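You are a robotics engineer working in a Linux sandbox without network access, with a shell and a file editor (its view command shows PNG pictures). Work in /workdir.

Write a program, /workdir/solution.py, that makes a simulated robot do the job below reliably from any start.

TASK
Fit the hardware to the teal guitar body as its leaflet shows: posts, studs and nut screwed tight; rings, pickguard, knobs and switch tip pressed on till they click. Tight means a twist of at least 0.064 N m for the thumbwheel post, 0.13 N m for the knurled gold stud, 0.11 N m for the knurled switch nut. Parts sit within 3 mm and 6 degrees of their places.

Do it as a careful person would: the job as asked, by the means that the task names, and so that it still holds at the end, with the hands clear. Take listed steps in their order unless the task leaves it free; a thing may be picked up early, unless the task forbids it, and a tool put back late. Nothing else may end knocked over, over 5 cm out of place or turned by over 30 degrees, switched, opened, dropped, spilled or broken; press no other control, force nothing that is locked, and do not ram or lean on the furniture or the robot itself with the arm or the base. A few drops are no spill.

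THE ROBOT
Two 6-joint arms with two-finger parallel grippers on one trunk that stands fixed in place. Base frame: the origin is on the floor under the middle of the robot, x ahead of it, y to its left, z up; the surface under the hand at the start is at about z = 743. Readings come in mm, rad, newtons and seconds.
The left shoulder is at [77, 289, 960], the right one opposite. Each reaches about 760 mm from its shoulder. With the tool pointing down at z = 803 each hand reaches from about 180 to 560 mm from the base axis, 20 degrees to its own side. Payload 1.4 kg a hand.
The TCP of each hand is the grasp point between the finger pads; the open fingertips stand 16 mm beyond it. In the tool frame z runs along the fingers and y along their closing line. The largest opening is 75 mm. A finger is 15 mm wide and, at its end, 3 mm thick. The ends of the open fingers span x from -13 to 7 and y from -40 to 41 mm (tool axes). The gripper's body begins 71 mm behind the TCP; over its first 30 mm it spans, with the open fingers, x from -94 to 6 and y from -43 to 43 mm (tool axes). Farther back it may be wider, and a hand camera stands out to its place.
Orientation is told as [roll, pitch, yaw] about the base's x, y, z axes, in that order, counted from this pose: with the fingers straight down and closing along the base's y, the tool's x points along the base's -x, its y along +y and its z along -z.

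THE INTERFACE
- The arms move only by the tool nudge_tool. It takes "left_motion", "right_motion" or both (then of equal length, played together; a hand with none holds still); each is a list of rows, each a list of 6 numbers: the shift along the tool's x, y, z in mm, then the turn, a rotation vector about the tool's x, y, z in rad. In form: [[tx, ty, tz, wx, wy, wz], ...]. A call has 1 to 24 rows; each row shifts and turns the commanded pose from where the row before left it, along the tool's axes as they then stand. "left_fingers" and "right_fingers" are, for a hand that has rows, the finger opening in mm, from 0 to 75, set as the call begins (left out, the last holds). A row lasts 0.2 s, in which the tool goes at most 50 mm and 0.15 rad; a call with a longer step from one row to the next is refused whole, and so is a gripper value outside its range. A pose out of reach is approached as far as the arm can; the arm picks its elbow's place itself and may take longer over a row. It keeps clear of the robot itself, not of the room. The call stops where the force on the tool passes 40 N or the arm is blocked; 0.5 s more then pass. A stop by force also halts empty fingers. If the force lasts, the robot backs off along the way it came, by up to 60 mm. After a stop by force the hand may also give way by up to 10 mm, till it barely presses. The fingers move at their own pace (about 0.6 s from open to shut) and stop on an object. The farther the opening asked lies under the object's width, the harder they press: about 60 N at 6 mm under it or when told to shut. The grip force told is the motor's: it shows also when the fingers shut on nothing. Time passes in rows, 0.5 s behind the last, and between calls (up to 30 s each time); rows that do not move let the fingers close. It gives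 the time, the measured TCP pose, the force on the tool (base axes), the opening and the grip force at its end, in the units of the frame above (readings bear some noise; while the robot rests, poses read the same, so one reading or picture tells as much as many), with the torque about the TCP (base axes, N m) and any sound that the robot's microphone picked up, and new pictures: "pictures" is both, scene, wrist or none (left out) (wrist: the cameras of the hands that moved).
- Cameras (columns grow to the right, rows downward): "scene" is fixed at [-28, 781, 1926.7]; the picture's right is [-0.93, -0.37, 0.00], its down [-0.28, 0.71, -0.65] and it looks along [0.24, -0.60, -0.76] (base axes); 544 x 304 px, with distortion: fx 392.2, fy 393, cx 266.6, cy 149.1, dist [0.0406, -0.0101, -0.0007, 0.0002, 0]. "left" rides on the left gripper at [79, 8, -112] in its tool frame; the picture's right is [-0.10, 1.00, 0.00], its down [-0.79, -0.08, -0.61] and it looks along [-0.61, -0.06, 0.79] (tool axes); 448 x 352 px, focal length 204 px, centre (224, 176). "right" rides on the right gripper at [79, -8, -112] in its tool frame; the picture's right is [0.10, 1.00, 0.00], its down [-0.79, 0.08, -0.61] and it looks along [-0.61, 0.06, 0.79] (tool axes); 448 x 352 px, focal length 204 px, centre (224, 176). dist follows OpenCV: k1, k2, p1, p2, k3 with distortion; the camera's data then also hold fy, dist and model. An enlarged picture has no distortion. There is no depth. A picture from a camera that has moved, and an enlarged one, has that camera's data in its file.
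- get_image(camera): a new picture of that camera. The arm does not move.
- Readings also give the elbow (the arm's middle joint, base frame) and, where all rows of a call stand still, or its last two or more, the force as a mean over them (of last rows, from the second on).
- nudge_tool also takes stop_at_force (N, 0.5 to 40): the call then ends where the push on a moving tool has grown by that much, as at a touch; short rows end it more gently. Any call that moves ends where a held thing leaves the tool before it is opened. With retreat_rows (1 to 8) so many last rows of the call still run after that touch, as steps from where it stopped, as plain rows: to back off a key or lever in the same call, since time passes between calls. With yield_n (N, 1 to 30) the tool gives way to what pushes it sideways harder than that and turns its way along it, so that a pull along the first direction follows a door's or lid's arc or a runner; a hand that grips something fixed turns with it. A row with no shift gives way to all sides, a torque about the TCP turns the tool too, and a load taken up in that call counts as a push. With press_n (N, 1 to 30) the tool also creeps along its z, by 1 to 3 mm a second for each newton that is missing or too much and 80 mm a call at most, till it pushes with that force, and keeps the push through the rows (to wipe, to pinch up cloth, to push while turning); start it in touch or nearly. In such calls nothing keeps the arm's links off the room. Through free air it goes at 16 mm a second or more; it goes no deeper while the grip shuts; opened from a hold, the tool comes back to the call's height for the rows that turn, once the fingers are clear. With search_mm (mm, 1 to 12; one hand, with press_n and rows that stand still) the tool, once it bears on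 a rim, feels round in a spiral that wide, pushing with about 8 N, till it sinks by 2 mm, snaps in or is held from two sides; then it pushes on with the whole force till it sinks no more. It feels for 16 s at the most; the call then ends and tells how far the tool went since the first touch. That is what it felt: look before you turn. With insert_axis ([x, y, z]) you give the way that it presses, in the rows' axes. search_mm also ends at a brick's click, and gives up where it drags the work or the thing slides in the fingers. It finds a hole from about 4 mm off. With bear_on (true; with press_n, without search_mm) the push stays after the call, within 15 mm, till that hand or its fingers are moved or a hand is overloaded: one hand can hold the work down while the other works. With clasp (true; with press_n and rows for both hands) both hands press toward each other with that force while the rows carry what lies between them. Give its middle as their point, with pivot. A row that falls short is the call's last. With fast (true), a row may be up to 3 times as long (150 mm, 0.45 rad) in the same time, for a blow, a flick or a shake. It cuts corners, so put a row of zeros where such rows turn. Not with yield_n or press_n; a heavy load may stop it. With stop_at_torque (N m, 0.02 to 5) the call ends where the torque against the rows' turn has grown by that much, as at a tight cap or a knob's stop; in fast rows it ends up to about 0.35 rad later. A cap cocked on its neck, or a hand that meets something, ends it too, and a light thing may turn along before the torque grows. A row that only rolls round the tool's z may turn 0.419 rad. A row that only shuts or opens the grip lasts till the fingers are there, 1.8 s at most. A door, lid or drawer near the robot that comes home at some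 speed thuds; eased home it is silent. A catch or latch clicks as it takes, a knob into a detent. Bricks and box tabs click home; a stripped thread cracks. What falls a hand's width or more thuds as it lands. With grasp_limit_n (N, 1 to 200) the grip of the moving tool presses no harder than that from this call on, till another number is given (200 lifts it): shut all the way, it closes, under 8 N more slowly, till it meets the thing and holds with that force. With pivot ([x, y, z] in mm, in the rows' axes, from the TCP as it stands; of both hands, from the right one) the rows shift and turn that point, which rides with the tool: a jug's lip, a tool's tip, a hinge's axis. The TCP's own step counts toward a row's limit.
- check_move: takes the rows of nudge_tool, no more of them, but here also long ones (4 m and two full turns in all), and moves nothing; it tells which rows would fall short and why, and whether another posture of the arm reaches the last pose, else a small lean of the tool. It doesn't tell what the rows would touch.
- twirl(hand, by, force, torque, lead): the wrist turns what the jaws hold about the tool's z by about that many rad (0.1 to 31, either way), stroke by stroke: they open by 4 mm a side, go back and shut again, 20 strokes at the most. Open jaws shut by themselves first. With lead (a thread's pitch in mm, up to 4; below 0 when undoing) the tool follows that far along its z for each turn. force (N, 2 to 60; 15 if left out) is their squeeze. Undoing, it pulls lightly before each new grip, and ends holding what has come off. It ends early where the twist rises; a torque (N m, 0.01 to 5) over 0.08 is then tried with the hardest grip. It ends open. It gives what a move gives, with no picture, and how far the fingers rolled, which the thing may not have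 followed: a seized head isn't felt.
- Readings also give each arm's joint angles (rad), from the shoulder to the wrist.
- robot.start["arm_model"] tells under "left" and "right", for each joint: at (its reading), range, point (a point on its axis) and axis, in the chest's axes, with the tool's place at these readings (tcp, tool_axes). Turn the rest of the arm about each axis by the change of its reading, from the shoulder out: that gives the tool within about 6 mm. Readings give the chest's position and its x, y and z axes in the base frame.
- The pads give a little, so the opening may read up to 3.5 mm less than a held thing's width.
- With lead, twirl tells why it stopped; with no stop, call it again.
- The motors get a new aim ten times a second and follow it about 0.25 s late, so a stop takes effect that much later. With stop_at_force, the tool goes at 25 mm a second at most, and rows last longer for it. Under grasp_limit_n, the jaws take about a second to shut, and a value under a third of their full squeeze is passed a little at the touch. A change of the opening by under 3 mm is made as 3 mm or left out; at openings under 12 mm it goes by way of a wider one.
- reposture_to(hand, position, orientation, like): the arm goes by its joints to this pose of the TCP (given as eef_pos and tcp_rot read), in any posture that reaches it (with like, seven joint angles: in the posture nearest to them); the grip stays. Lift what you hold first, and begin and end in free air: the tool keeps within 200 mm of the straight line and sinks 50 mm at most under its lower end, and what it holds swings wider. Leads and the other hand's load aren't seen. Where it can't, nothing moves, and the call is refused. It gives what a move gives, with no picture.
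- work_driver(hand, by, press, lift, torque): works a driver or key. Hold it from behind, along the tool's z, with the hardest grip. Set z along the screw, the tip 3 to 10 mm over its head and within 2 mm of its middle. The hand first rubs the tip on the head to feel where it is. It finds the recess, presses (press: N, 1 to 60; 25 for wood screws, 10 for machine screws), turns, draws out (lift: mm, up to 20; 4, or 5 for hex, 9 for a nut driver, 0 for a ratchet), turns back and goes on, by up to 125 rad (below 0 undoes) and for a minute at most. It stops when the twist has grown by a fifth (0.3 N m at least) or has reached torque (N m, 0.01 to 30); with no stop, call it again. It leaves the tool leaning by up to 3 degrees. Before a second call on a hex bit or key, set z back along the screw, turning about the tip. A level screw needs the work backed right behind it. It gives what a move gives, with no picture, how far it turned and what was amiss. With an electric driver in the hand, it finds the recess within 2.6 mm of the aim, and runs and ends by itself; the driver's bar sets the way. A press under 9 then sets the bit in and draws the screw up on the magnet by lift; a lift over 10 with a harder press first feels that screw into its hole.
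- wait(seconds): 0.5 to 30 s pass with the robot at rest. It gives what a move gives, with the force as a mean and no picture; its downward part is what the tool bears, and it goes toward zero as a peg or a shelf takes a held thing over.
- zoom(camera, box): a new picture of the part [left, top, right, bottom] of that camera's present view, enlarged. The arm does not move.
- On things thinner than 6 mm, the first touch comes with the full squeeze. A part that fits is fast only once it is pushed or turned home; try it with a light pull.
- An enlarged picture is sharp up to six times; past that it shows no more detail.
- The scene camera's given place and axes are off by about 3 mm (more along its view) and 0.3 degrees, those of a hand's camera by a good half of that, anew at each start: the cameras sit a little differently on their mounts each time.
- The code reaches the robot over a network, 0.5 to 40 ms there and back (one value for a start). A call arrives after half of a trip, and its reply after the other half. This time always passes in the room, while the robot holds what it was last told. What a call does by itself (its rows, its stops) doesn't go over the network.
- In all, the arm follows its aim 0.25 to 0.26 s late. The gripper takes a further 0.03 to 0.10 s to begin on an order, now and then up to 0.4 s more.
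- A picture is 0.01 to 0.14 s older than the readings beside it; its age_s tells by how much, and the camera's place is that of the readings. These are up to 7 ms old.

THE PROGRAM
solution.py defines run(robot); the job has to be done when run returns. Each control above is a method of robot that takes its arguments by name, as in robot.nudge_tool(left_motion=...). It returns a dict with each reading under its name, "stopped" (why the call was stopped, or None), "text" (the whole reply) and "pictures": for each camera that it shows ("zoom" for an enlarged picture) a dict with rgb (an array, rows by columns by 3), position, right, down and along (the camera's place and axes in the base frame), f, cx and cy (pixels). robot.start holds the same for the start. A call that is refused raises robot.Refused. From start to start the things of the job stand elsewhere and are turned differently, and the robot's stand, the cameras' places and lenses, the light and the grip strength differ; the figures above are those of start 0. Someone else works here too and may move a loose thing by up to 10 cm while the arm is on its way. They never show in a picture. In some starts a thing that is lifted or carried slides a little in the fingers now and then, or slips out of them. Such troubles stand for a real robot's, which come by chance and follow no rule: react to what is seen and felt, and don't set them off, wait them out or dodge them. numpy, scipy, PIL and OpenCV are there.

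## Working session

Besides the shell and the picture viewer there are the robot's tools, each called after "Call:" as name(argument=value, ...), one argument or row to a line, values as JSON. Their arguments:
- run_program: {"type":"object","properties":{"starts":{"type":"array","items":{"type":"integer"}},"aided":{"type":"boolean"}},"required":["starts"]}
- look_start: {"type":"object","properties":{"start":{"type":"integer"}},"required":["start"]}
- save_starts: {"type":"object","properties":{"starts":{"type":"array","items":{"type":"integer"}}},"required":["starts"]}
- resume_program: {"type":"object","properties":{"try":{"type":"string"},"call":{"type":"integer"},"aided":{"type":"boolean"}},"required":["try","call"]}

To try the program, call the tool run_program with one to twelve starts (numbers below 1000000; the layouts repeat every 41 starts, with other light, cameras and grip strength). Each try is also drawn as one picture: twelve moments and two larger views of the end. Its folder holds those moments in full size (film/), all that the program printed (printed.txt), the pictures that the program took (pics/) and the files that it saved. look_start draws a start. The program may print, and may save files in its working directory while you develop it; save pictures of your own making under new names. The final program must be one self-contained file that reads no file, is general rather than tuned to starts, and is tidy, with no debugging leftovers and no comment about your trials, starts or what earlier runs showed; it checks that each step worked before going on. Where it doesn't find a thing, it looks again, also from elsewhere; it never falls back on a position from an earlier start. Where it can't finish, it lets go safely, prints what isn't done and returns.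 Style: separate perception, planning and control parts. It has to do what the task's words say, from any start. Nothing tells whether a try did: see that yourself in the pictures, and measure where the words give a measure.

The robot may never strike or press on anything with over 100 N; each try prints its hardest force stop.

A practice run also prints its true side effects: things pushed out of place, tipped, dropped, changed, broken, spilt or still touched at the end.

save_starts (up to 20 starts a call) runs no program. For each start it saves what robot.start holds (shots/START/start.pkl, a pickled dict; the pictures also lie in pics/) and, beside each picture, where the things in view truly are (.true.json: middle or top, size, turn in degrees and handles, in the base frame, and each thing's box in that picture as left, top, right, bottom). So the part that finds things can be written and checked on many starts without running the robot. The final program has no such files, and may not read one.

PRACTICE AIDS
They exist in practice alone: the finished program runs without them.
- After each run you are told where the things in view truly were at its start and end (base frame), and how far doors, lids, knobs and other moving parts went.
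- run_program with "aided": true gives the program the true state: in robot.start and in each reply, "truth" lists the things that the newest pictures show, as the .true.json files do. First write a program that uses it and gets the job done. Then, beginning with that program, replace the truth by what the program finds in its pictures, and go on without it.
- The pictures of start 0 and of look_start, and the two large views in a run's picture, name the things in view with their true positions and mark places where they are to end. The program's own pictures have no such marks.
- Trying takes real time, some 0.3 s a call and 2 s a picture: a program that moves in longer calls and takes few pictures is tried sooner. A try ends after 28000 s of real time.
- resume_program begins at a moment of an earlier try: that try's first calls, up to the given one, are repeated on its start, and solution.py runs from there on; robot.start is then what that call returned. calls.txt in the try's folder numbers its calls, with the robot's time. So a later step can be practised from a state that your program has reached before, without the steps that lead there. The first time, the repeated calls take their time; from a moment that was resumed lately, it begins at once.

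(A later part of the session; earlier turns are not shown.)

```bash
cd /workdir; cat src/90_job* src/70_survey* | head -c 29500
```

```text
# =====================================================================================================
# THE JOB: the leaflet's steps, each checked and, if need be, tried again
# =====================================================================================================

ATTEMPTS = 10
MISHAPS = Trouble, ValueError, cv2.error    # a fit to a poor picture may also break down in its arithmetic


def lies_on(upper, lower):
    """Whether a loose part rests on another."""
    if upper is lower or upper.pose is None or upper.seat is not None or upper.fast or upper.middle[2] < lower.middle[2] - 2:
        return False
    outlines = [cv2.convexHull(np.float32(part.corners[:, :2])) for part in (upper, lower)]
    return cv2.intersectConvexConvex(*outlines)[0] > 25 and (lean(upper.pose) > lean(lower.pose) + 0.1
                                                             or upper.middle[2] > lower.middle[2] + 2)


class Fitter:
    def __init__(self, robot):
        self.robot = Robot(robot)
        self.surveyor = Surveyor(self.robot)
        self.done, self.in_hand = 0, None

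    @property
    def bench(self):
        return self.robot.bench

    def work(self):
        self.surveyor.calibrate()
        self.surveyor.look_over()
        for kind, seat in STEPS:
            self.do_step(kind, seat)
            self.done += 1

    def do_step(self, kind, seat):
        if kind is STUD and not self.clamped:    # both studs go in before one is turned, to keep the tailpiece in place
            self.persist(self.set_in, STUD, dict(STEPS)[STUD])
        height = self.persist(self.fit_part, kind, seat)
        if kind is STUD and height > 0.6:
            self.bed_tailpiece()

    def persist(self, action, kind, seat):
        """Do something with a part of a kind and a seat; after trouble, look again and try anew."""
        failures = {part: 0 for part in self.bench.parts if part.kind is kind and part.seat is None}
        for attempt in range(ATTEMPTS):
            part = min(failures, key=lambda each: self.reluctance(each, seat) + 1000 * (failures[each] // 3))
            try:
                if attempt and kind is STUD:
                    self.check_tailpiece()
                return action(part, seat)
            except MISHAPS as trouble:
                print(f"Trying again: {trouble}.")
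                say('TROUBLE', trouble, [(f.name, f.lineno) for f in __import__('traceback').extract_tb(trouble.__traceback__)][1:])  #D
                failures[part] += 1
                self.recover()
        raise Trouble(f"a {kind.name} could not be fitted")

    def distance(self, part, seat):
        return length((part.middle - origin(self.bench.body @ seat))[:2])

    def reluctance(self, part, seat):
        """Of parts that are alike, the one that is in the seat already comes first, then one that lies free and near."""
        if part.pose is None:
            return 900
        for kind, other in STEPS:
            if kind is part.kind and self.distance(part, other) < 12:
                return -np.inf if other is seat else np.inf
        return self.distance(part, seat) + 400 * any(lies_on(other, part) for other in self.bench.parts)

    def in_seat(self, part, seat, highest):
        """Whether a part is on its seat's axis, upright, and not higher over it than it may be."""
        offset, kind = inverse(self.bench.body @ seat) @ part.pose, part.kind
        askew = abs(wrap(heading(offset), 2 * np.pi / kind.folds)) * kind.shape.radius if kind.folds else 0
        return length(offset[:2, 3]) + askew < part.leeway and -5 < offset[2, 3] < highest and lean(offset) < 0.1

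    def looks_seated(self, part, seat):
        """Whether a first look, or else both of two more from other sides, show a part in its seat."""
        def agrees(roll):
            Hand(self.robot, self.surveyor.face(part.middle, 230, roll), part).look(seat, 4)
            return self.in_seat(part, seat, part.kind.caught)

        return agrees(0) or (agrees(1.2) and agrees(-1.2))

    def set_in(self, part, seat):
        """Put a part into its seat, unless it is there already; one that clicks is pressed home."""
        kind, self.in_hand = part.kind, part
        if part.pose is None:
            self.surveyor.look_for(part)
        seated = self.distance(part, seat) < 20 and self.looks_seated(part, seat)
        part.fast = part.fast and self.distance(part, seat) < 8
        if not part.fast and (kind.clicks or kind in HUMBUCKERS or not seated):
            hand = self.fetch(part, seat)
            turned = hand.bring(seat)
            try:
                hand.insert(turned)
            finally:
                part.fast = kind.clicks and hand.arm.clicked
            hand.let_go()
            hand.look(turned, 3)
        if not self.in_seat(part, seat, kind.caught if kind.torque else part.leeway):
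            raise Trouble(f"the {kind.name} is not in its seat")

    def tighten(self, part, seat):
        """A stud that still stands high is first turned with the fingers over the tailpiece, where they have more room."""
        self.in_hand, part.fast = part, True
        for rise in (5, 0) if part.kind is STUD and not self.in_seat(part, seat, 4.5) else (0,):
            sweep = best_sweep(self.robot.arms, rise, self.bench, part, seat)
            hand = Hand(self.robot, sweep.arm, part)
            say('sweep', sweep.arm.side, rise, sweep.tilt, sweep.ahead, sweep.first - sweep.last)  #D
            hand.screw(seat, sweep)
        hand.look(seat, 3)
        if not self.in_seat(part, seat, part.leeway):
            raise Trouble(f"the {part.kind.name} is not screwed home")

    def fit_part(self, part, seat):
        """Put a part into its seat and make it fast; tell how high over the seat it seems to be."""
        self.set_in(part, seat)
        if part.kind is STUD:
            self.check_tailpiece()
        if part.kind.torque:
            self.tighten(part, seat)
        height = (inverse(self.bench.body @ seat) @ part.pose)[2, 3]
        self.bench.set_seat(part, seat)
        return height

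    @property
    def clamped(self):
        return any(part.kind is STUD and part.fast for part in self.bench.parts)

    def reopen(self, kind):
        """Take the fitted parts of a kind as not yet done; tell their seats."""
        fitted = {part: part.seat for part in self.bench.parts if part.kind is kind and part.seat is not None}
        for part in fitted:
            self.bench.set_seat(part, None)
        return list(fitted.values())

    def check_tailpiece(self):
        """Till a stud clamps it, the tailpiece lies on two low bushings and is easily knocked off them."""
        if not self.clamped:
            self.reopen(TAILPIECE)
            self.persist(self.fit_part, TAILPIECE, dict(STEPS)[TAILPIECE])

    def bed_tailpiece(self):
        """A stud that is tight too high clamps the tailpiece on top of its bushings: ease the studs and jog it down."""
        seats = self.reopen(STUD)
        for seat in seats:
            self.persist(self.slacken, STUD, seat)
        self.persist(self.jog, TAILPIECE, *self.reopen(TAILPIECE))
        for seat in seats:
            self.persist(self.fit_part, STUD, seat)

    def slacken(self, part, seat):
        self.in_hand, sweep = part, best_sweep(self.robot.arms, 0, self.bench, part, seat)
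        Hand(self.robot, sweep.arm, part).slacken(seat, sweep)

    def jog(self, part, seat):
        move = self.approach(part, seat)
        if move is not None:
            hand = Hand(self.robot, move.arm, part)
            hand.seize(move.grasp, move.width)
            turned = seat @ turn(Z * np.pi * round(heading(hand.look(seat, 3)) / np.pi))
            hand.rub(turned, part.kind.entries[0], 2.5)
            hand.press(turned, 7)
            hand.let_go()
        self.bench.set_seat(part, seat)

    def fetch(self, part, seat):
        """Get a part into a hand that can fit it or, with no seat given, only out of the way."""
        for other in self.bench.parts:
            if seat is not None and lies_on(other, part):
                self.fetch(other, None)
        for _ in range(7):
            move = self.approach(part, seat)
            if move is None:
                self.draw_nearer(part)
                continue
            hand = Hand(self.robot, move.arm, part)
            hand.take(move.grasp, move.width)
            if not move.last:
                hand.put_down(move.target)
            if move.last or seat is None:
                return hand
        raise Trouble(f"the {part.kind.name} does not get to its place")

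    def draw_nearer(self, part):
        before = part.middle
        way = Hand(self.robot, nearest_of(self.robot.arms, before), part).draw_nearer()
        self.surveyor.look_for(part)
        part.snags = part.snags + [unit(way)] if (part.middle - before) @ unit(way) < 2.5 else []

    def approach(self, part, seat):
        """Plan a part's next move and go there, till what is seen from close by bears the plan out."""
        self.in_hand, before = part, None
        for _ in range(3):
            move = next_move(self.bench, self.robot.arms, part, None if seat is None else self.bench.body @ seat)
            if move is None or (before is not None and move.like(before)):
                break
            Hand(self.robot, move.arm, part).approach(move.grasp, move.width)
            before = move
        return move

    def free_hands(self):
        """Put down or let go of whatever is held, and lift the hands clear."""
        for arm in self.robot.arms:
            hand = arm.held and Hand(self.robot, arm, arm.held)
            if hand and not hand.part.fast and not arm.empty:
                with suppress(Trouble):
                    arm.relax(3)
                    hand.lift(35)
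                    hand.put_down(spare_place(self.bench, arm))
            with suppress(Trouble):
                if arm.held:
                    hand.let_go()
                elif arm.tool[2, 3] < BODY_LEVEL + 60:
                    arm.relax(3, opening=arm.opening + 8)
                    arm.glide(within_reach(arm, arm.tool, 40), 8)

    def recover(self):
        self.free_hands()
        with suppress(*MISHAPS):
            self.surveyor.look_at_body()
            self.surveyor.check_on(self.in_hand)

    def stand_clear(self):
        self.free_hands()
        for arm in self.robot.arms:
            with suppress(Trouble):
                self.robot.park(arm)


def run(robot):
    fitter = Fitter(robot)
    try:
        fitter.work()
        print("All the hardware is fitted.")
    except MISHAPS as trouble:
        print(f"Stopping: {trouble}.")
        print("Not done:", ", ".join(kind.name for kind, _ in STEPS[fitter.done:]))
    finally:
        fitter.stand_clear()
# =====================================================================================================
# CONTROL 2: moving about the bench, and looking it over
# =====================================================================================================

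class Robot:
    """Both arms and the bench. One arm works at a time, while the other is parked."""

    def __init__(self, robot):
        self.arms = self.left, self.right = [Arm(robot, side) for side in ("left", "right")]
        self.bench = None

    def travel(self, arm, goal, opening=None):
        for other in self.arms:
            if other is not arm:
                self.park(other)
        self.move(arm, goal, opening)

    def park(self, arm):
        beside_body = -310 if self.bench is None else np.clip(self.bench.body[1, 3] - 260, -480, -310)
        pose = hand_pose([270, 450 if arm is self.left else beside_body, 980])
        if length(origin(arm.tool) - origin(pose)) > 30:
            self.move(arm, pose)

    def move(self, arm, goal, opening=None):
        if arm.adrift:
            arm.synchronise()
        relief = Relief(np.full(GRID_SIZE, BODY_LEVEL)) if self.bench is None else self.bench.relief(arm.held)
        load = np.zeros((0, 3)) if arm.held is None else apply(arm.grip, arm.held.kind.shape.corners)
        widest = max(arm.opening, opening or 0)
        arm.follow(route(arm, goal, relief, load, widest, 30 if arm.held is None else 22), opening, rest=2)
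        arm.synchronise()


class Surveyor:
    """Finds the body, the errors of the arms and the parts."""

    CALIBRATION_VIEWS = [(0, 0, 290, 0, 0.1), (40, 40, 190, -1.4, 0), (-40, -50, 190, -0.7, 0.4),
                         (-40, 40, 180, 0, -0.2), (30, -30, 250, 0.7, 0.4), (0, 30, 190, 1.4, 0)]

    def __init__(self, robot):
        self.robot = robot
        self.views = {arm: [] for arm in robot.arms}
        self.overviews = 0

    def note_view(self, arm, sighting, picture):
        self.views[arm].append((arm.links, inverse(sighting.pose) @ picture.camera))
        body, errors = fit_arms(self.views)
        for each in errors:
            each.errors = errors[each]
        return body

    def first_sight(self):
        for arm, eye in ((self.robot.right, (250, -170, 1110)), (self.robot.left, (250, 60, 1110)),
                         (self.robot.right, (350, -220, 1130))):
            self.robot.travel(arm, viewpoint(arm, np.array(eye), 0, 0.05))
            picture = arm.picture()
            sighting = find_body(picture)
            if sighting.support > 0.55:
                return self.note_view(arm, sighting, picture)
        raise Trouble("the guitar body is not to be seen")

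    def calibrate(self):
        for arm in self.robot.arms:
            arm.mount = fit_mount(arm.picture_of(apply(arm.tool, fingers_shape(75).edges[:, :3]), 6), arm.mount, arm.opening)
        body = self.first_sight()
        for arm, along in ((self.robot.right, -20), (self.robot.left, -130)):
            for x, y, distance, roll, tilt in self.CALIBRATION_VIEWS:
                middle = apply(body, [along + x, y, 0])
                yaw = np.arctan2(*(middle - arm.base)[1::-1]) + roll
                eye = apply(hand_pose(middle, yaw, tilt), distance * VIEWING_LINE)
                self.robot.travel(arm, viewpoint(arm, eye, yaw, tilt))
                picture = arm.picture((VIEW[0] / 2, 0), 1.3)
                sighting = match_body(body, picture, 40)
                if sighting.support < 0.55:
                    sighting = find_body(picture)
                say(arm.side, 'cal', sighting.support, origin(sighting.pose) - origin(body))  #D
                if sighting.support > 0.55:
                    body = self.note_view(arm, sighting, picture)
            if len(self.views[arm]) < 3:
                raise Trouble(f"the {arm.side} camera does not see the body")
        self.robot.bench = Bench(body)

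    def overview(self, relief=None):
        """Pictures of the table on both sides of the body, each time from somewhat other places."""
        robot, bench = self.robot, self.robot.bench
        x, y = bench.body[:2, 3] + [(0, 0), (35, -30), (-25, 35)][self.overviews % 3]
        self.overviews += 1
        pictures = []
        for arm, *eye, yaw, tilt in [(robot.left, x, y + 230, 1.5, 0.1), (robot.left, x - 20, y + 420, 0, 0.25),
                                     (robot.left, x, y + 600, -1.5, 0.1), (robot.left, 200, y + 420, 0, 0),
                                     (robot.right, x + 20, y - 120, -1.5, 0.1), (robot.right, x - 30, y - 215, -1.5, 0.1),
                                     (robot.right, x - 20, y - 300, 0, 0.25), (robot.right, 200, y - 300, 0, 0)]:
            robot.travel(arm, viewpoint(arm, np.r_[eye, bench.table + 350], yaw, tilt, relief), 75)
            pictures.append(arm.panorama())
            keep('survey', pictures[-1], G=bench.body, side=arm.side)  #D
        return pictures

    def look_over(self):
        pictures = self.overview()
        self.robot.bench.take_stock(pictures)
        self.robot.bench.chart(pictures)

    def face(self, place, distance, roll=0.0):
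        """Bring the nearer camera to where it has a place well in view; return its arm."""
        arm = nearest_of(self.robot.arms, place)
        self.robot.travel(arm, facing(arm, place, distance, roll, self.robot.bench.relief()), 75)
        return arm

    def look_at_body(self):
        bench = self.robot.bench
        picture = self.face(apply(bench.body, -30 * X), 330).picture()
        sighting = match_body(bench.body, picture, 40)
        if sighting.support < 0.45:
            sighting = find_body(picture)
        say('body again', sighting.support, six(inverse(bench.body) @ sighting.pose))  #D
        if sighting.support > 0.45:
            bench.move_body(upright(sighting.pose))

    def confirms(self, part, roll, least):
        """Whether a closer look shows a part where it is thought to be."""
        with suppress(Trouble):
            sight_part(self.face(part.middle, 230, roll), self.robot.bench, part, 18, least)
            return True
        self.robot.bench.doubts.append((part.kind, part.middle))
        return False

    def check_on(self, part):
        """See whether a part is still where it was; if it is not, look for it."""
        if part.pose is None or not self.confirms(part, 0, 0.55):
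            del part.misses[-1:]
            self.look_for(part)

    def has_found(self, part, roll):
        """Straight edges can mimic an oblong part that is tipped over, so that one counts only if it is seen twice."""
        if part.pose is not None and part.kind.folds and lean(part.pose) > 0.5 and not self.confirms(part, roll, 0.45):
            part.pose = None
        return part.pose is not None

    def look_for(self, part):
        """Find a part again: first round the place where it was, from several sides, then all over the bench."""
        bench, pictures = self.robot.bench, []
        views = () if part.pose is None else ((330, 0, 0.7), (400, 1.3, 0.65), (400, -1.3, 0.6))
        part.lose()
        for distance, roll, least in views:
            with suppress(Trouble):
                pictures.append(self.face(np.r_[part.lost_at[:2], bench.table], distance, roll).panorama())
                keep('again', pictures[-1], G=bench.body)  #D
                bench.take_stock(pictures, least, on_body=True, fallen=part if part.touched else None)
            if self.has_found(part, 0 if roll else 0.8):
                return
        pictures += self.overview(bench.relief())
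        for each in bench.parts:
            if each.seat is None and not each.fast:
                each.lose()
        bench.take_stock(pictures, on_body=True)
        bench.chart(pictures)
        if not self.has_found(part, 0):
            raise Trouble(f"a {part.kind.name} is nowhere to be seen")
```

```bash
cd /workdir/dev; cat b.sh m.sh build.py head.txt full.txt steps.py | head -c 9000; ls ../runs | tail -n 8
```

```text
#!/bin/bash
# b.sh run from to : brief story
./m.sh $1 "TROUBLE|plan|drag|>>|closed|assigned|DROP|LIES" $2 $3 400 | grep -v "total inf" | sed -E 's/ [0-9]+s\]/]/; s/plan [a-z]+ ?[a-z]* n [0-9]+ total/plan/; s/ mins.*//; s/\[\(.*//; s/([0-9]{2,})\.[0-9]+/\1/g; s/ to [0-9]+ / to /' | awk '{k=$2; if(k==p&&(k=="plan"||k=="drag")){l=$0}else{if(l)print l;l=$0};p=k}END{print l}' | cut -c1-${4:-135}
#!/bin/bash
# m.sh run include-regex [from] [to] [width]
cat /workdir/runs/$1/notes.txt | awk -v a=${3:-0} -v b=${4:-99999} '{n=substr($1,2)+0; if(substr($1,1,1)=="[")m=n; if(m>=a&&m<=b)print}' | grep -E "$2" | sed -E 's/ +/ /g; s/\[ /[/g; s/([0-9]\.[0-9])[0-9]/\1/g; s/\.0\b//g' | cut -c1-${5:-150}
import glob,re,sys
out=[]
for f in sorted(glob.glob('/workdir/src/*.py')):
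    out.append(''.join(l for l in open(f) if not l.rstrip().endswith('#D')).strip('\n'))
s='\n\n\n'.join(out)+'\n'
open(sys.argv[1] if len(sys.argv)>1 else '/workdir/solution.py','w').write(s)
compile(s,'s','exec')
names=set(re.findall(r'^\s*(?:def|class) (\w+)',s,re.M))|set(n for l in re.findall(r'^([A-Z_, ]+) =',s,re.M) for n in re.findall(r'\w+',l))
print(len(s.splitlines()),'lines; unused:',[n for n in names if len(re.findall(r'\b'+n+r'\b',s))<2], 'long:',sum(len(l)>130 for l in s.splitlines()), 'say' in re.findall(r'\b(say|keep)\(',s))
import sys; sys.path.insert(0,'/workdir/dev')
from spy import *
import traceback
def run(robot):
    robot=Spy(robot)
    try: work(robot)
    except Exception: say("".join(l for l in traceback.format_exc().splitlines(1) if not l.startswith("    ")))
    finally: robot.done()
import sys; sys.path.insert(0,'/workdir/dev')
from spy import *
import traceback
def run(robot):
    robot=Spy(robot)
    try: work(robot)
    except Exception: say("".join(l for l in traceback.format_exc().splitlines(1) if not l.startswith("    ")))
    finally: robot.done()
from steps import *
def work(robot):
    CAP[:]=3600,80
    F=begin(robot)
    steps(F,range(20))
    F.stand_clear()
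from spy import *
def steps(F,I):
    for i in I:
        kind,seat=STEPS[i];say('=====',i,kind.name)
        try: F.do_step(kind,seat)
        except Trouble as e: say('FAILED',e)
        except SystemError: raise
        except Exception:
            import traceback;say('CRASH',''.join(l for l in traceback.format_exc().splitlines(1) if not l.startswith('    ')));F.free_hands()
        checkpoint(F,'done %d'%i)
def begin(robot):
    F=Fitter(robot);F.surveyor.calibrate();F.surveyor.look_over();checkpoint(F,'surveyed');say('missing',[p.kind.name for p in F.bench.missing]);return F
ST=int(os.getcwd().split('start')[-1]) if 'start' in os.getcwd() else None
def twist_test(F,i,n=16):
    kind,seat=STEPS[i];part=next(p for p in F.bench.parts if p.seat is not None and np.allclose(p.seat,seat))
    sw=best_sweep(F.robot.arms,F.bench,part,seat);arm=sw.arm;h=Hand(F.robot,arm,part);W=np.diag([0.6, 0.6, 0.8, 20, 20, 15])
    F.robot.travel(arm,sw.pose(sw.first,30),sw.opening+10)
    for rise,loose in ((15,4),(1,1),(0,1)):
        h.look(seat,loose);arm.glide(sw.pose(sw.first,rise),6,opening=sw.opening);arm.settle(sw.pose(sw.first,rise),PAD,W,5)
    arm.play([arm.aim],0)
    def tr():
        arm.picture();return min(truth(kind.name.split()[-1]),key=lambda t:length(np.array(t[0])-part.middle))
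    say('TW0',tr(),arm.moment,arm.force)
    for yaw in sw.yaw-np.arange(1,n)*0.025:
        h.stroke(sw,yaw,yaw,rest=0,free=False)
        say('TW',(arm.aim-arm.motors)*1e3,np.degrees(sw.yaw),int(arm.moment[2]*1000),arm.force,tr(),arm.sounds)
    arm.grip=inverse(arm.tool)@part.pose;h.let_go();say('TWend',tr())
def with_drops(F,kinds,seed=0):
    """practice only: open the fingers once in the carry of each part"""
    rng=np.random.default_rng(ST+seed);done=set();old=Hand.bring
    def bring(s,seat):
        if s.part in done or not (kinds is None or s.kind in kinds): return old(s,seat)
        done.add(s.part);arm=s.arm;f=arm.follow
        def follow(path,*a,**k):
            del arm.follow
            n=int(len(path)*rng.uniform(.2,.9));f(path[:n+1],rest=0);say('DROP',s.kind.name,origin(arm.tool@arm.grip))
            arm.play([arm.aim],arm.width+6);arm.play([arm.aim],0);raise Stopped('test drop')
        arm.follow=follow
        return old(s,seat)
    Hand.bring=bring
def tip_test(F,n):
    kind,seat=STEPS[19];part=F.bench.parts[19];h=F.fetch(part,seat);seat=h.bring(seat);arm=h.arm;level=12
    V=[(3.5,3,0),(3.5,6,0),(1.5,3,0),(1.5,6,0),(1,4,.2),(2.5,4,.2)]
    for i in range(n):
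        arm.glide(h.over(seat,level+3.5),5);h.look(seat);h.aim(seat,level);h.lower(arm.tool[2,3]-h.over(seat,level-7)[2,3])
        z0=h.look(seat)[2,3];R,force,tw=v=V[(i+ST)%len(V)]
        if z0>8.3:
            shares=np.linspace(0,1,23)[1:];radii=R*np.interp(shares,(0,.8,1),(.2,1,.1));foot=origin(F.bench.body@seat)
            sp=[shift(apply(turn(Z*6*np.pi*s),X*r))@turn_about(foot,Z*tw*np.sin(4*np.pi*s)) for s,r in zip(shares,radii)]
            arm.follow(arm.through(sp@h.over(seat,z0-1))+give(arm.base,arm.angles,foot,force)*np.minimum(shares*5,1)[:,None],free=False)
            f=arm.force;arm.relax(3);say('TRIAL',v,z0,h.look(seat)[2,3],f,arm.clicked)
        else: say('TRIAL direct')
        if arm.clicked: break
        arm.relax(2);h.lift(16-h.offset(seat)[2,3])
    h.insert(seat) if not arm.clicked else 0;h.let_go()
def drop_loop(F,I,times=2,seed=0):
    """practice only: fetch a part, let it fall on the way, and fetch it again"""
    rng=np.random.default_rng(ST+seed);S=lib.SPY
    for i in I:
        kind,seat=STEPS[i];say('=====',i,kind.name);part=min((p for p in F.bench.parts if p.kind is kind and p.seat is None),key=lambda p:F.reluctance(p,seat))
        F.reluctance=lambda p,s:0 if p is part else 1e9;F.check_tailpiece=lambda:0
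        def get(p,seat):
            F.in_hand=p
            if p.pose is None: F.surveyor.look_for(p)
            return F.fetch(p,seat)
        try:
            for k in range(times+1):
                n=S.n;h=F.persist(get,kind,seat);arm=h.arm
                if k: say('REGAINED',kind.name,S.n-n)
                if k==times: F.free_hands();break
                f=arm.follow
                def follow(path,*a,**kw):
                    del arm.follow
                    f(path[:int(len(path)*rng.uniform(.15,.9))+1],rest=0);say('DROP',kind.name,origin(arm.tool@arm.grip))
                    arm.play([arm.aim],arm.width+6);arm.play([arm.aim],0);raise Stopped('test drop')
                arm.follow=follow
                with suppress(Trouble): h.bring(seat)
                arm.__dict__.pop('follow',None);F.recover();say('LIES',[(np.round(t[0]),t[1]) for t in truth(kind.name.split()[-1])])
        except Trouble as e: say('FAILED',e)
        except SystemError: raise
        except Exception:
            import traceback;say('CRASH',''.join(l for l in traceback.format_exc().splitlines(1) if not l.startswith('    ')));F.free_hands()
        del F.reluctance,F.check_tailpiece;checkpoint(F,'done %d'%i)
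041_start71
042_start122
042_start32
042_start35
042_start38
042_start40
042_start73
042_start81
```

```bash
cd /workdir/dev; for s in 40 122; do echo == $s; ./b.sh 042_start$s 0 9999 | head -c 4500; done
```

```text
== 40
[140] assigned thumbwheel post 0.8 [652 282 754] 0
[140] assigned thumbwheel post 0.8 [374 240 754] 0
[140] assigned tailpiece 0.9 [706 189 741] 0
[140] assigned gold stud 0.9 [334 214 750] 0
[140] assigned gold stud 0.9 [534 300 751 ] 0
[140] assigned bridge 0.9 [620 202 745 ] 0
[140] assigned black humbucker 0.8 [412 -470 750] 0
[140] assigned silver humbucker 0.8 [770 -500 746 ] 0
[140] assigned pickup ring 1 [528 -412 744 ] 0
[140] assigned pickup ring 1 [538 -484 745] 0
[140] assigned pickguard 1 [637 -462 756] 0
[140] assigned black knob 0.8 [441 238 745] 0
[140] assigned black knob 0.7 [372 124 745] 0
[140] assigned amber knob 0.9 [446 192 745] 0
[140] assigned amber knob 0.8 [478 389 749] 0
[140] assigned switch plate 0.9 [599 -550 747] 0
[140] assigned switch nut 0.8 [364 339 741 ] 0
[140] assigned switch tip 0.9 [480 349 751] 0
[140] assigned cream humbucker 0.7 [381 -573 751] 0
[140] assigned pickup ring 0.7 [556 -589 745] 0
[144] drag silver humbucker 6.1 [-63 16 0. ] tilt 0.9 side 0.8 [0. 14. 22]
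[150] dragged [7.4 -2.2 2.8] [-67 16 -9.9]
[164] assigned silver humbucker 0.7 [728 -578 750] 0
[169] drag silver humbucker 6.1 [-24 9.5 0. ] tilt 0.9 side -0.5 [-0. 14. 25]
[175] dragged [4.3 -1.6 5.7] [-19 7.7 9.3]
[189] assigned silver humbucker 0.7 [727 -576 752] 0
[192] drag silver humbucker 7.1 [-21 40 0. ] tilt 0.9 side -0.5 [0. 14. 25]
[198] dragged [4.9 -3.2 3.9] [-26 34 -11]
[212] assigned silver humbucker 0.7 [727 -577 751] 0
[215] drag silver humbucker 8.1 [-24 -8.3 0. ] tilt 1 side -0.8 [38 12 16]
[221] dragged [5.4 0. -1.6] [-17 -5.7 11]
[234] assigned silver humbucker 0.7 [716 -582 751] 0
[238] drag silver humbucker 7.5 [-12 23 0. ] tilt 0.9 side 0 [-0. 14. 26]
[242] TROUBLE the silver humbucker is not where it was 
[258] assigned silver humbucker 0.7 [715 -581 751] 0
[262] drag silver humbucker 7.5 [-12 23 0. ] tilt 0.9 side 0 [-0. 14. 26]
[266] TROUBLE a pose is out of the right arm's reach 
[293] assigned silver humbucker 0.7 [717 -580 749] 0
[298] drag silver humbucker 7.5 [-12 23 0. ] tilt 0.9 side 0 [-0. 14. 26]
[304] >> nudge_tool {'stopped': 'stopped in row 15 (right hand): the force on the tool passed its limit at 40 N (the readings are from 
[304] TROUBLE the right arm: stopped in row 15 (right hand): the force on the tool passed its limit at 40 N (the readings are from afte
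[344] assigned silver humbucker 0.6 [712 -580 751] 0
[347] drag silver humbucker 7.5 [-12 23 0. ] tilt 0.9 side 0 [0. 14. 26]
[351] TROUBLE the silver humbucker is not where it was 
== 122
[139] assigned thumbwheel post 0.8 [376 241 754] 0
[139] assigned thumbwheel post 0.8 [655 285 755] 0
[139] assigned tailpiece 0.9 [710 192 742] 0
[139] assigned gold stud 0.9 [337 213 751] 0
[139] assigned gold stud 1 [537 304 750] 0
[139] assigned bridge 0.9 [621 202 744] 0
[139] assigned black humbucker 0.9 [412 -469 750] 0
[139] assigned silver humbucker 0.8 [769 -496 745] 0
[139] assigned cream humbucker 0.8 [382 -571 750] 0
[139] assigned pickup ring 1 [538 -484 744] 0
[139] assigned pickup ring 1 [529 -411 743] 0
[139] assigned pickup ring 0.8 [557 -591 741] 0
[139] assigned pickguard 1.1 [637 -462 754] 0
[139] assigned black knob 0.8 [444 237 746] 0
[139] assigned black knob 0.7 [375 122 746] 0
[139] assigned amber knob 0.9 [450 194 746] 0
[139] assigned amber knob 0.9 [481 392 748] 0
[139] assigned switch plate 1 [600 -550 746] 0
[139] assigned switch nut 0.8 [367 338 742] 0
[139] assigned switch tip 0.8 [483 351 749] 0
[142] drag silver humbucker 6.1 [-63 16 0. ] tilt 0.9 side 0.8 [0. 14. 22]
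[149] >> nudge_tool {'stopped': 'stopped in row 23 (right hand): the arm was blocked (hand on something outside); the commanded pose is
[149] TROUBLE the right arm: stopped in row 23 (right hand): the arm was blocked (hand on something outside); the commanded pose is now
[167] assigned silver humbucker 0.7 [769 -494 749] 0
[170] drag silver humbucker 6.1 [-63 16 0. ] tilt 0.9 side 0.8 [0. 14. 22]
[177] >> nudge_tool {'stopped': 'stopped in row 19 (right hand): the force on the tool passed its limit at 50 N (the readings are from 
[177] TROUBLE the right arm: stopped in row 19 (right hand): the force on the tool passed its limit at 50 N (the readings are from afte
[179] >> nudge_tool {'stopped': 'stopped in row 6 (right hand): the force on the tool passed its limit at 40 N (the readings are from a
[181] >> nudge_tool {'stopped': 'stopped in row 2 (right hand): the force on the tool passed its limit at 51 N (the readings are from a
[181] drag silver humbucker 6.7 [-63 16 0. ] tilt 0.9 side -0.7 [-0. 14. 22]
[183] >> nudge_tool {'stopped': 'stopped in row 2 (right hand): the force on the tool passed its limit at 51 N (the readings are from a
[183] TROUBLE the right arm: stopped in row 2 (right hand): the force on the tool passed its limit at 51 N (the readings are from after
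[185] >> nudge_tool {'stopped': 'stopped in row 4 (right hand): the force on the tool passed its limit at 40 N (the readings are from a
[187] >> nudge_tool {'stopped': 'stopped in row 3 (right hand): the force on the tool passed its limit at 42 N (the readings are from a
[191] drag silver humbucker 6.8 [-63 16 0. ] tilt 1 side 0.6 [0 13 26]
[197] >> nudge_tool {'stopped': 'stopped in row 22 (right hand): the arm was blocked (hand on something outside); the commanded pose is
[197] TROUBLE the right arm: stopped in row 22 (right hand): the arm was blocked (hand on something outside); the commanded pose is now
[225] assigned silver humbucker 0.7 [775 -496 749] 0
[228] drag silver humbucker 8.3 [-65 -6.6 0. ] tilt 0.9 side -0.8 [0. 14. 22]
[234] >> nudge_tool {'stopped': 'stopped in row 22 (right hand): the arm was blocked (hand on something outside); the commanded pose is
[234] TROUBLE the right arm: stopped in row 22 (right hand): the arm was blocked (hand on something outside); the commanded pose is now
[274] assigned silver humbucker 0.6 [775 -496 748] 0
[280] drag silver humbucker 8.3 [-65 -6.6 0. ] tilt 0.9 side -0.8 [0. 14. 22]
[286] >> nudge_tool {'stopped': 'stopped in row 18 (right hand): the force on the tool passed its limit at 52 N (the readings are from 
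[286] TROUBLE the right arm: stopped in row 18 (right hand): the force on the tool passed its limit at 52 N (the readings are from afte
[288] >> nudge_tool {'stopped': 'stopped in row 6 (right hand): the force on the tool passed its limit at 40 N (the readings are from a
[290] >> nudge_tool {'stopped': 'stopped in row 3 (right hand): the force on the tool passed its limit at 41 N (the readings are from a
[290] drag silver humbucker 8.6 [-63 16 0. ] tilt 0.9 side 0.8 [-0. 14. 22]
[292] >> nudge_tool {'stopped': 'stopped in row 3 (right hand): the force on the tool passed its limit at 41 N (the readings are from a
[292] TROUBLE the right arm: stopped in row 3 (right hand): the force on the tool passed its limit at 41 N (the readings are from after
[294] >> nudge_tool {'stopped': 'stopped in row 5 (right hand): the force on the tool passed its limit at 40 N (the readings are from a
[296] >> nud
```

```bash
cd /workdir/dev; for s in 81 35; do echo == $s; ./b.sh 042_start$s 0 9999 | head -c 3500; done
```

```text
== 81
[139] assigned thumbwheel post 0.8 [654 284 753] 0
[139] assigned thumbwheel post 0.8 [374 242 754] 0
[139] assigned tailpiece 0.9 [709 192 742] 0
[139] assigned gold stud 0.9 [334 213 750] 0
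[139] assigned gold stud 1 [536 303 750] 0
[139] assigned bridge 0.9 [620 202 744] 0
[139] assigned black humbucker 0.8 [410 -470 750] 0
[139] assigned silver humbucker 0.8 [768 -497 745] 0
[139] assigned cream humbucker 0.8 [380 -572 751] 0
[139] assigned pickup ring 1 [528 -413 744 ] 0
[139] assigned pickup ring 1 [537 -485 745] 0
[139] assigned pickguard 1.1 [635 -462 755] 0
[139] assigned black knob 0.9 [444 238 745] 0
[139] assigned black knob 0.8 [373 123 746] 0
[139] assigned amber knob 0.9 [479 390 747] 0
[139] assigned amber knob 0.9 [449 192 746] 0
[139] assigned switch plate 0.9 [599 -551 747] 0
[139] assigned switch nut 0.8 [365 339 740] 0
[139] assigned switch tip 0.9 [481 349 750] 0
[139] assigned pickup ring 0.7 [557 -590 744] 0
[142] drag silver humbucker 5.5 [-63 16 0. ] tilt 0.9 side -0.7 [0. 14. 22]
[148] dragged [3.4 -2.3 2.1] [-68 16 -10 ]
[162] assigned silver humbucker 0.7 [772 -500 747] 0
[165] drag silver humbucker 8 [-38 53 0. ] tilt 0.8 side 0.7 [0. 14. 22]
[173] >> nudge_tool {'stopped': 'stopped in row 7 (right hand): the force on the tool passed its limit at 40 N (the readings are from a
[173] TROUBLE the right arm: stopped in row 7 (right hand): the force on the tool passed its limit at 40 N (the readings are from after
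[191] assigned silver humbucker 0.7 [767 -498 749] 0
[194] drag silver humbucker 8 [-59 -28 0. ] tilt 0.8 side -0.7 [0. 14. 22]
[200] >> nudge_tool {'stopped': 'stopped in row 16 (right hand): the force on the tool passed its limit at 40 N (the readings are from 
[200] TROUBLE the right arm: stopped in row 16 (right hand): the force on the tool passed its limit at 40 N (the readings are from afte
[228] assigned silver humbucker 0.6 [768 -496 747] 0
[231] drag silver humbucker 8.1 [-59 -28 0. ] tilt 0.8 side -0.7 [0. 14. 22]
[237] dragged [3.7 0.7 1.4] [-59 -15 -10 ]
[262] assigned silver humbucker 0.7 [766 -496 749 ] 0
[265] drag silver humbucker 8.1 [-38 53 0. ] tilt 0.8 side 0.7 [0. 14. 22]
[272] dragged [3.7 -3.8 0.2] [-44 44 -10]
[297] assigned silver humbucker 0.7 [768 -497 748] 0
[300] drag silver humbucker 9.7 [-63 16 0. ] tilt 0.9 side -0.7 [0. 14. 22]
[306] dragged [3.4 -2.1 0.8] [-68 16 -10]
[331] assigned silver humbucker 0.7 [768 -496 747] 0
[334] drag silver humbucker 11 [-59 -28 0. ] tilt 0.9 side 0.8 [0. 14. 22]
[341] dragged [4.8 -0.6 1.3] [-62 -18 -11]
[366] assigned silver humbucker 0.7 [767 -496 750] 0
[366] drag silver humbucker 11 [-38 53 0. ] tilt 0.8 side -0.7 [0 13 23]
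== 35
[140] assigned thumbwheel post 0.8 [596 320 753 ] 0
[140] assigned thumbwheel post 0.7 [673 72 753] 0
[140] assigned tailpiece 0.9 [566. 173 742] 0
[140] assigned gold stud 0.9 [369 222 750] 0
[140] assigned gold stud 0.9 [340 128 747] 0
[140] assigned bridge 0.8 [734 67 743] 0
[140] assigned black humbucker 0.8 [348 -572 753] 0
[140] assigned silver humbucker 0.9 [355 -478 749] 0
[140] assigned cream humbucker 0.8 [301 -657 753] 0
[140] assigned pickup ring 1 [702 -546 745] 0
[140] assigned pickup ring 1 [660 -657 747] 0
[140] assigned pickup ring 0.9 [489 -653 747] 0
[140] assigned pickguard 1.1 [574 -525 756 ] 0
[140] assigned black knob 0.8 [324 58 742] 0
[140] assigned amber knob 0.9 [369 265 748] 0
[140] assigned amber knob 0.9 [317 217 748] 0
[140] assigned switch plate 0.9 [452 -556 744] 0
[140] assigned switch nut 0.8 [296 102 738] 0
[140] assigned switch tip 0.8 [312. 296 748] 0
[140] assigned black knob 0.7 [429 288 745] 0
[146] drag bridge 4.2 [-42 -17 0. ] tilt 0.9 side -0.7 [23 23 5.6]
[152] dragged [4.1 -1.6 -0.4] [-36 -16 10]
[165] assigned bridge 0.7 [709 50 743] 0
[169] drag bridge 1.9 [-24 8.9 0. ] tilt 0.9 side 0.5 [17 1.2 8.6]
[175] dragged [4.4 -0.8 -0.2] [-16 5.3 13]
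[188] assigned bridge 0.7 [703 53 744] 0
[192] drag bridge 0.6 [-24 8.9 0. ] tilt 0.7 side -0.7 [18 -1.2 5.6 ]
[199] dragged [6.6 -2.4 -1.5] [-19 6.9 9.2]
[212] assigned bridge 0.9 [687 55 746 ] 1
[223] assigned bridge 0.8 [683 57 750] 1
[235] assigned bridge 0.7 [685 57 744] 0
[240] drag bridge 2.2 [-24 -8.7 0. ] tilt 0.8 side 0.5 [38 13 8]
[247] dragged [5. -0.9 -0.1] [-19 -8.3 7.5]
[260] assigned bridge 0.7 [664 64 774] 1
[274] assigned bridge 0.6 [684 57 753] 1
[288] assigned bridge 0.6 [674 -79 750] 1.4
[379] assigned thumbwheel post 0.8 [597 320 754] 0
[379] assigned tailpiece 0.9 [566 173 741] 0
[379] assigned gold stud 0.9 [340 128 748] 0
[379] assigned gold stud 0.9 [367 221 751] 0
[379] assigned black humbucker 0.9 [348 -572 752] 0
[379] assigned silver humbucker 0.9 [354 -478 749] 0
[379] assigned cream humbucker 0.9 [301 -657 754 ] 0
[379] assigned pickup ring 1 [702 -546 744] 0
[379] assigned pickup ring 0.9 [660 -657 748] 0
[379] assigned pickup ring 0.9 [489 -653 747] 0
[379] assigned pickguard 1 [575 -524 756] 0
[379] assigned black knob 0.8 [428 290 746] 0
[379] assigned black knob 0.7 [324 57 743] 0
[379] assigned amber knob 0.9 [316 217 748] 0
[379] assigned amber knob 0.9 [369 265 748] 0
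[379] assigned switch plate 0.9 [451 -556 744] 0
[379] assigned switch nut 0.7 [296 101 739] 0
[379] assigned switch tip 0.9 [310 296 747 ] 0
[379] assigned thumbwheel post 0.7 [657 80 747] 1.5
[379] assigned bridge 0.7 [600 -510 749] 2.4
```

```bash
cd /workdir/dev; cat d137.py | head -c 1200; python d137.py 042_start122 right 147 148 149 150 151 175 176 177 178 179 180 181 182 183 184 185 186 187 188 189 190 285 286 287 288 289 290 291 292 2>&1 | head -c 6000; sed -n '177,190p' ../runs/042_start122/calls.txt | cut -c1-260
```

```text
from spy import *
run=sys.argv[1];C=load(f'/workdir/runs/{run}/calls.pkl')
for n,name,kw,dt,r in C:
    if str(n) in sys.argv[3:]:
        s=sys.argv[2];print(n,name,np.array(r.get(s+'_joint angles')),r.get(s+'_eef_pos'),r.get(s+'_tcp_rot'),r.get(s+'_contact_force'),r.get(s+'_elbow'),[k for k in r if 'leant' in k])
147 zoom None None None None None []
148 nudge_tool [-0.35  1.41  0.    0.78 -0.01  1.49  1.56] [747.1, -487.4, 776.8] [0.972, 0.033, -1.847] [-3.6, 1.3, 1.0] [324.2, -395.0, 1003.2] []
149 nudge_tool [-0.35  1.16  0.    1.39 -0.38  1.5   1.52] [681.7, -468.3, 757.4] [0.967, 0.004, -1.838] [0.3, 0.1, -0.1] [306.0, -389.8, 1065.2] []
150 nudge_tool [-0.35  1.16  0.    1.38 -0.36  1.5   1.52] [682.4, -468.5, 758.2] [0.963, 0.003, -1.838] [0.3, 0.1, 0.8] [306.0, -389.8, 1065.2] []
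151 nudge_tool [-0.35  1.07  0.    1.4  -0.24  1.5   1.52] [678.3, -466.2, 786.8] [0.916, 0.007, -1.838] [1.5, -0.6, -1.5] [296.0, -385.9, 1086.9] []
175 zoom None None None None None []
176 nudge_tool [-0.35  1.42  0.    0.75  0.01  1.49  1.56] [748.2, -489.1, 777.1] [0.969, 0.038, -1.845] [-3.6, 1.5, 1.8] [323.9, -395.8, 1000.1] []
177 nudge_tool [-0.36  1.28  0.    1.12 -0.16  1.43  1.62] [706.4, -473.1, 753.6] [0.904, 0.127, -1.85] [5.3, -4.3, 0.3] [314.9, -396.9, 1036.1] []
178 nudge_tool [-0.37  1.29  0.    1.1  -0.15  1.39  1.66] [709.1, -475.1, 757.0] [0.905, 0.174, -1.853] [2.5, -5.3, -0.2] [314.9, -399.0, 1033.0] []
179 nudge_tool [-0.37  1.29  0.    1.1  -0.15  1.38  1.67] [709.2, -474.8, 758.7] [0.904, 0.197, -1.859] [12.2, -5.1, -1.5] [315.0, -399.9, 1034.0] []
180 reposture_to [-0.38  1.29  0.    1.1  -0.14  1.38  1.68] [708.7, -475.3, 758.3] [0.897, 0.204, -1.864] [14.5, -6.3, -4.3] [315.0, -399.9, 1034.0] []
181 nudge_tool [-0.38  1.29  0.    1.05 -0.14  1.39  1.68] [718.6, -481.3, 773.7] [0.939, 0.196, -1.861] [16.9, -6.8, -2.2] [314.2, -401.0, 1032.9] []
182 reposture_to [-0.38  1.29  0.    1.05 -0.13  1.38  1.68] [718.5, -481.8, 773.4] [0.934, 0.199, -1.864] [14.1, -6.8, -3.0] [314.9, -401.0, 1032.8] []
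183 nudge_tool [-0.38  1.29  0.    1.02 -0.12  1.39  1.68] [722.3, -484.1, 780.1] [0.944, 0.19, -1.864] [21.4, -7.9, -5.6] [314.9, -401.0, 1032.8] []
184 nudge_tool [-0.38  1.29  0.    1.01 -0.11  1.39  1.68] [723.9, -485.4, 783.1] [0.948, 0.188, -1.864] [21.6, -7.6, -4.5] [314.9, -401.0, 1032.8] []
185 nudge_tool [-0.38  1.29  0.    1.   -0.1   1.39  1.68] [724.3, -484.9, 783.1] [0.942, 0.192, -1.866] [17.2, -7.7, -3.8] [315.0, -401.0, 1032.0] []
186 reposture_to [-0.38  1.3   0.    1.   -0.1   1.39  1.68] [724.4, -484.3, 782.3] [0.939, 0.194, -1.868] [11.4, -5.9, -2.7] [315.0, -401.0, 1032.0] []
187 nudge_tool [-0.38  1.29  0.    0.99 -0.09  1.39  1.68] [725.5, -486.1, 785.2] [0.942, 0.194, -1.869] [15.9, -6.0, -4.1] [315.0, -401.0, 1032.0] []
188 reposture_to [-0.38  1.3   0.    0.99 -0.09  1.39  1.68] [725.5, -485.8, 784.6] [0.94, 0.194, -1.869] [16.9, -6.5, -3.6] [315.0, -401.1, 1031.1] []
189 nudge_tool [-0.37  1.35  0.    0.81  0.12  1.4   1.68] [730.7, -485.9, 783.5] [0.855, 0.192, -1.887] [-6.8, -4.0, -0.2] [319.0, -401.1, 1017.0] []
190 reposture_to [-0.37  1.36  0.    0.8   0.14  1.4   1.68] [730.8, -486.2, 783.2] [0.848, 0.194, -1.888] [-6.2, -3.6, -1.0] [318.8, -400.9, 1015.8] []
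285 nudge_tool [-0.18  1.45  0.    0.68  0.05  1.62 -1.55] [755.8, -480.8, 775.7] [-0.967, 0.011, 1.337] [-1.8, 0.1, 2.1] [337.8, -350.9, 990.9] []
286 nudge_tool [-0.2   1.3   0.    1.12 -0.26  1.6  -1.56] [716.2, -479.6, 751.5] [-0.976, 0.009, 1.348] [4.2, -0.4, 1.1] [329.1, -353.1, 1031.0] []
287 nudge_tool [-0.2   1.3   0.    1.1  -0.23  1.6  -1.56] [718.6, -480.7, 755.4] [-0.972, 0.011, 1.346] [6.7, -0.7, 1.4] [329.1, -353.1, 1031.0] []
288 nudge_tool [-0.2   1.3   0.    1.09 -0.21  1.6  -1.56] [719.2, -480.2, 756.7] [-0.965, 0.01, 1.346] [8.8, -2.0, -1.4] [329.1, -353.1, 1031.0] []
289 reposture_to [-0.2   1.3   0.    1.09 -0.21  1.6  -1.56] [719.1, -479.8, 756.2] [-0.963, 0.011, 1.347] [10.9, -2.4, -0.8] [329.1, -353.1, 1031.0] []
290 nudge_tool [-0.19  1.29  0.    1.08 -0.28  1.6  -1.56] [733.1, -482.2, 782.3] [-1.055, 0.007, 1.347] [10.2, -0.6, -1.2] [328.0, -353.1, 1033.0] []
291 reposture_to [-0.19  1.29  0.    1.07 -0.27  1.6  -1.56] [733.3, -481.0, 781.4] [-1.049, 0.009, 1.35] [8.1, -1.4, -0.3] [328.9, -352.1, 1033.1] []
292 nudge_tool [-0.2   1.29  0.    1.08 -0.28  1.6  -1.56] [732.8, -482.2, 781.7] [-1.054, 0.007, 1.349] [9.0, -0.4, -1.0] [328.0, -353.0, 1033.2] []
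177 239.3 s nudge_tool
178 240.6 s nudge_tool
179 242.3 s nudge_tool
180 243.2 s reposture_to
181 244.3 s nudge_tool
182 245.7 s reposture_to
183 246.6 s nudge_tool
184 248.4 s nudge_tool
185 249.7 s nudge_tool
186 250.6 s reposture_to
187 251.7 s nudge_tool
188 253.0 s reposture_to
189 255.4 s nudge_tool
190 256.2 s reposture_to
```

```bash
cd /workdir/dev; grep -E ">>" ../runs/042_start122/notes.txt | head -n 3 | cut -c1-700; ls ../runs/042_start122 | head; cat ../src/15_kin*
```

```text
[149 178s]    >> nudge_tool {'stopped': 'stopped in row 23 (right hand): the arm was blocked (hand on something outside); the commanded pose is now the measured one', 'stopped in row 23 (right hand)': 'the arm was blocked (hand on something outside); the commanded pose is now the measured one'}
[177 239s]    >> nudge_tool {'stopped': 'stopped in row 19 (right hand): the force on the tool passed its limit at 50 N (the readings are from after the stop); the commanded pose is now the measured one', 'stopped in row 19 (right hand)': 'the force on the tool passed its limit at 50 N (the readings are from after the stop); the commanded pose is now the measured one'}
[179 242s]    >> nudge_tool {'stopped': 'stopped in row 6 (right hand): the force on the tool passed its limit at 40 N (the readings are from after the stop); the commanded pose is now the measured one', 'stopped in row 6 (right hand)': 'the force on the tool passed its limit at 40 N (the readings are from after the stop); the commanded pose is now the measured one'}
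calls.pkl
calls.txt
film
film.png
notes.txt
pics
pics.pkl
printed.txt
solution.py
state_139.pkl
# =====================================================================================================
# KINEMATICS: six angles (azimuth, shoulder, elbow, wrist pitch, wrist yaw, roll), alike for both arms
# =====================================================================================================

LINKS = np.array([(0, 0, 0), (20, 0, 0), (0, 0, 264), (-60, 0, 245), (0, 0, 73.9), (0, 0, 0), (44, 0, 166.5)])
AXES = np.array([Z, Y, Y, Y, -X, -Z])
RANGES = np.array([(-2.5, 2.5), (-1.535, 2.059), (0.25, 3.054), (-1.535, 1.535), (-1.535, 1.535), (-2.059, 2.059)])
USUAL_ANGLES = np.array([0, 0.7, 1.5, 0.9, 0, 0])
STIFFNESS = np.array([80, 80, 80, 10, 10, 10]) * 1e3     # N mm / rad
DOWN = np.diag([-1.0, 1.0, -1.0, 1.0])


def joint_frames(base, angles):
    """The frames of the six joints and of the tool, for one set of angles or an array of them."""
    angles = np.asarray(angles, float)
    frame, frames = shift(base), []
    for k, axis in enumerate(AXES):
        cross = np.zeros((4, 4))
        cross[:3, :3] = np.cross(np.eye(3), axis)
        angle = angles[..., k, None, None]
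        frame = frame @ shift(LINKS[k]) @ (np.eye(4) + np.sin(angle) * cross + (1 - np.cos(angle)) * (cross @ cross))
        frames.append(frame)
    return frames + [frame @ shift(LINKS[-1])]


def forward(base, angles):
    return joint_frames(base, angles)[-1]


def jacobian_at(base, angles, point):
    """How a point that rides on the tool shifts, and how the tool turns, with each joint."""
    frames = np.stack(joint_frames(base, angles)[:-1], -3)
    axes = np.einsum("...kij,kj->...ki", frames[..., :3, :3], AXES)
    return np.concatenate([np.cross(axes, point[..., None, :] - frames[..., :3, 3]), axes], -1).swapaxes(-1, -2)


def give(base, angles, point, force):
    """How far the joints must be aimed beyond their angles for their springs to press a point down with a force (N)."""
    return -force * jacobian_at(base, angles, point)[..., 2, :] / STIFFNESS


def backward(base, tools):
    """The angles for one tool pose or an array of them, elbow up; not numbers where it is too far."""
    wrist = tools[..., :3, 3] - tools[..., :3, :3] @ LINKS[-1] - base
    azimuth = np.arctan2(wrist[..., 1], wrist[..., 0])
    out = np.stack([np.cos(azimuth), np.sin(azimuth), 0 * azimuth], -1)
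    side = np.einsum("...i,...ij->...j", np.cross(Z, out), tools[..., :3, :3])
    pitch = np.arctan2((out * tools[..., :3, 2]).sum(-1), tools[..., 2, 2]) % (2 * np.pi)
    far = (out * wrist).sum(-1) - LINKS[1, 0] - LINKS[4, 2] * np.sin(pitch)
    high = wrist[..., 2] - LINKS[4, 2] * np.cos(pitch)
    upper, fore = length(LINKS[2]), length(LINKS[3])
    with np.errstate(invalid="ignore"):
        bend = np.arccos((far ** 2 + high ** 2 - upper ** 2 - fore ** 2) / (2 * upper * fore))
    shoulder = np.arctan2(far, high) - np.arctan2(fore * np.sin(bend), upper + fore * np.cos(bend))
    elbow = bend - np.arctan2(LINKS[3, 0], LINKS[3, 2])
    return np.stack([azimuth, shoulder, elbow, pitch - shoulder - elbow, np.arcsin(np.clip(side[..., 2], -1, 1)),
                     np.arctan2(-side[..., 0], side[..., 1])], -1)


def leeway(angles):
    """How far the angles are from the nearest joint limit; negative beyond it."""
    return np.nan_to_num(np.minimum(angles - RANGES[:, 0], RANGES[:, 1] - angles).min(-1), nan=-1.0)


def hand_pose(point, yaw=0.0, tilt=0.0):
    """Fingers down with the camera behind them; tilt swings the fingers away from the camera's side."""
    return shift(point) @ turn(Z * yaw) @ turn(-Y * tilt) @ DOWN
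```

```bash
cd /workdir/runs/042_start122; ls film | head -n 20; ls pics | head -n 5; cat ../../dev/pick.py | head -c 1500
```

```text
00_0s.png
01_22s.png
02_46s.png
03_63s.png
04_80s.png
05_99s.png
06_170s.png
07_221s.png
08_261s.png
09_342s.png
10_470s.png
11_525s.png
000_left.json
000_left.png
000_right.json
000_right.png
000_scene.json
"""pick.py W run:n[:R] ... : nearest kept picture at or before call n; R = half-size mm (0 = whole)"""
from spy import *; from plot import *
W=int(sys.argv[1]);ims=[];lab=[];C={}
for a in sys.argv[2:]:
    run,n,*R=a.split(':');run=run if '_' in run else os.environ['RUN']+'_start'+run
    D=C.setdefault(run,None) or load(f'/workdir/runs/{run}/pics.pkl');C[run]=D
    d=[d for d in D if d['n']<=int(n) and (R==['0'] or 'kind' in d)][-1];p=unpack(d['pic']);it=[]
    if 'kind' in d:
        sh=KINDS[d['kind']].shape;r=float(R[0]) if R else sh.radius*1.1+9;it=[(sh,d['pose'])]
        if r: p=p.toward(apply(d['pose'],sh.middle),r,2*r/W)
    elif d['tag']=='body': it=[(BODY,d['pose'])]
    ims.append(draw(p,[] if os.environ.get('RAW') else it,k=W/p.size[0]));lab.append('%s:%d'%(run.split('start')[1],d['n']))
save(ims,max(1,min(len(ims),1500//W)),labels=lab)
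```

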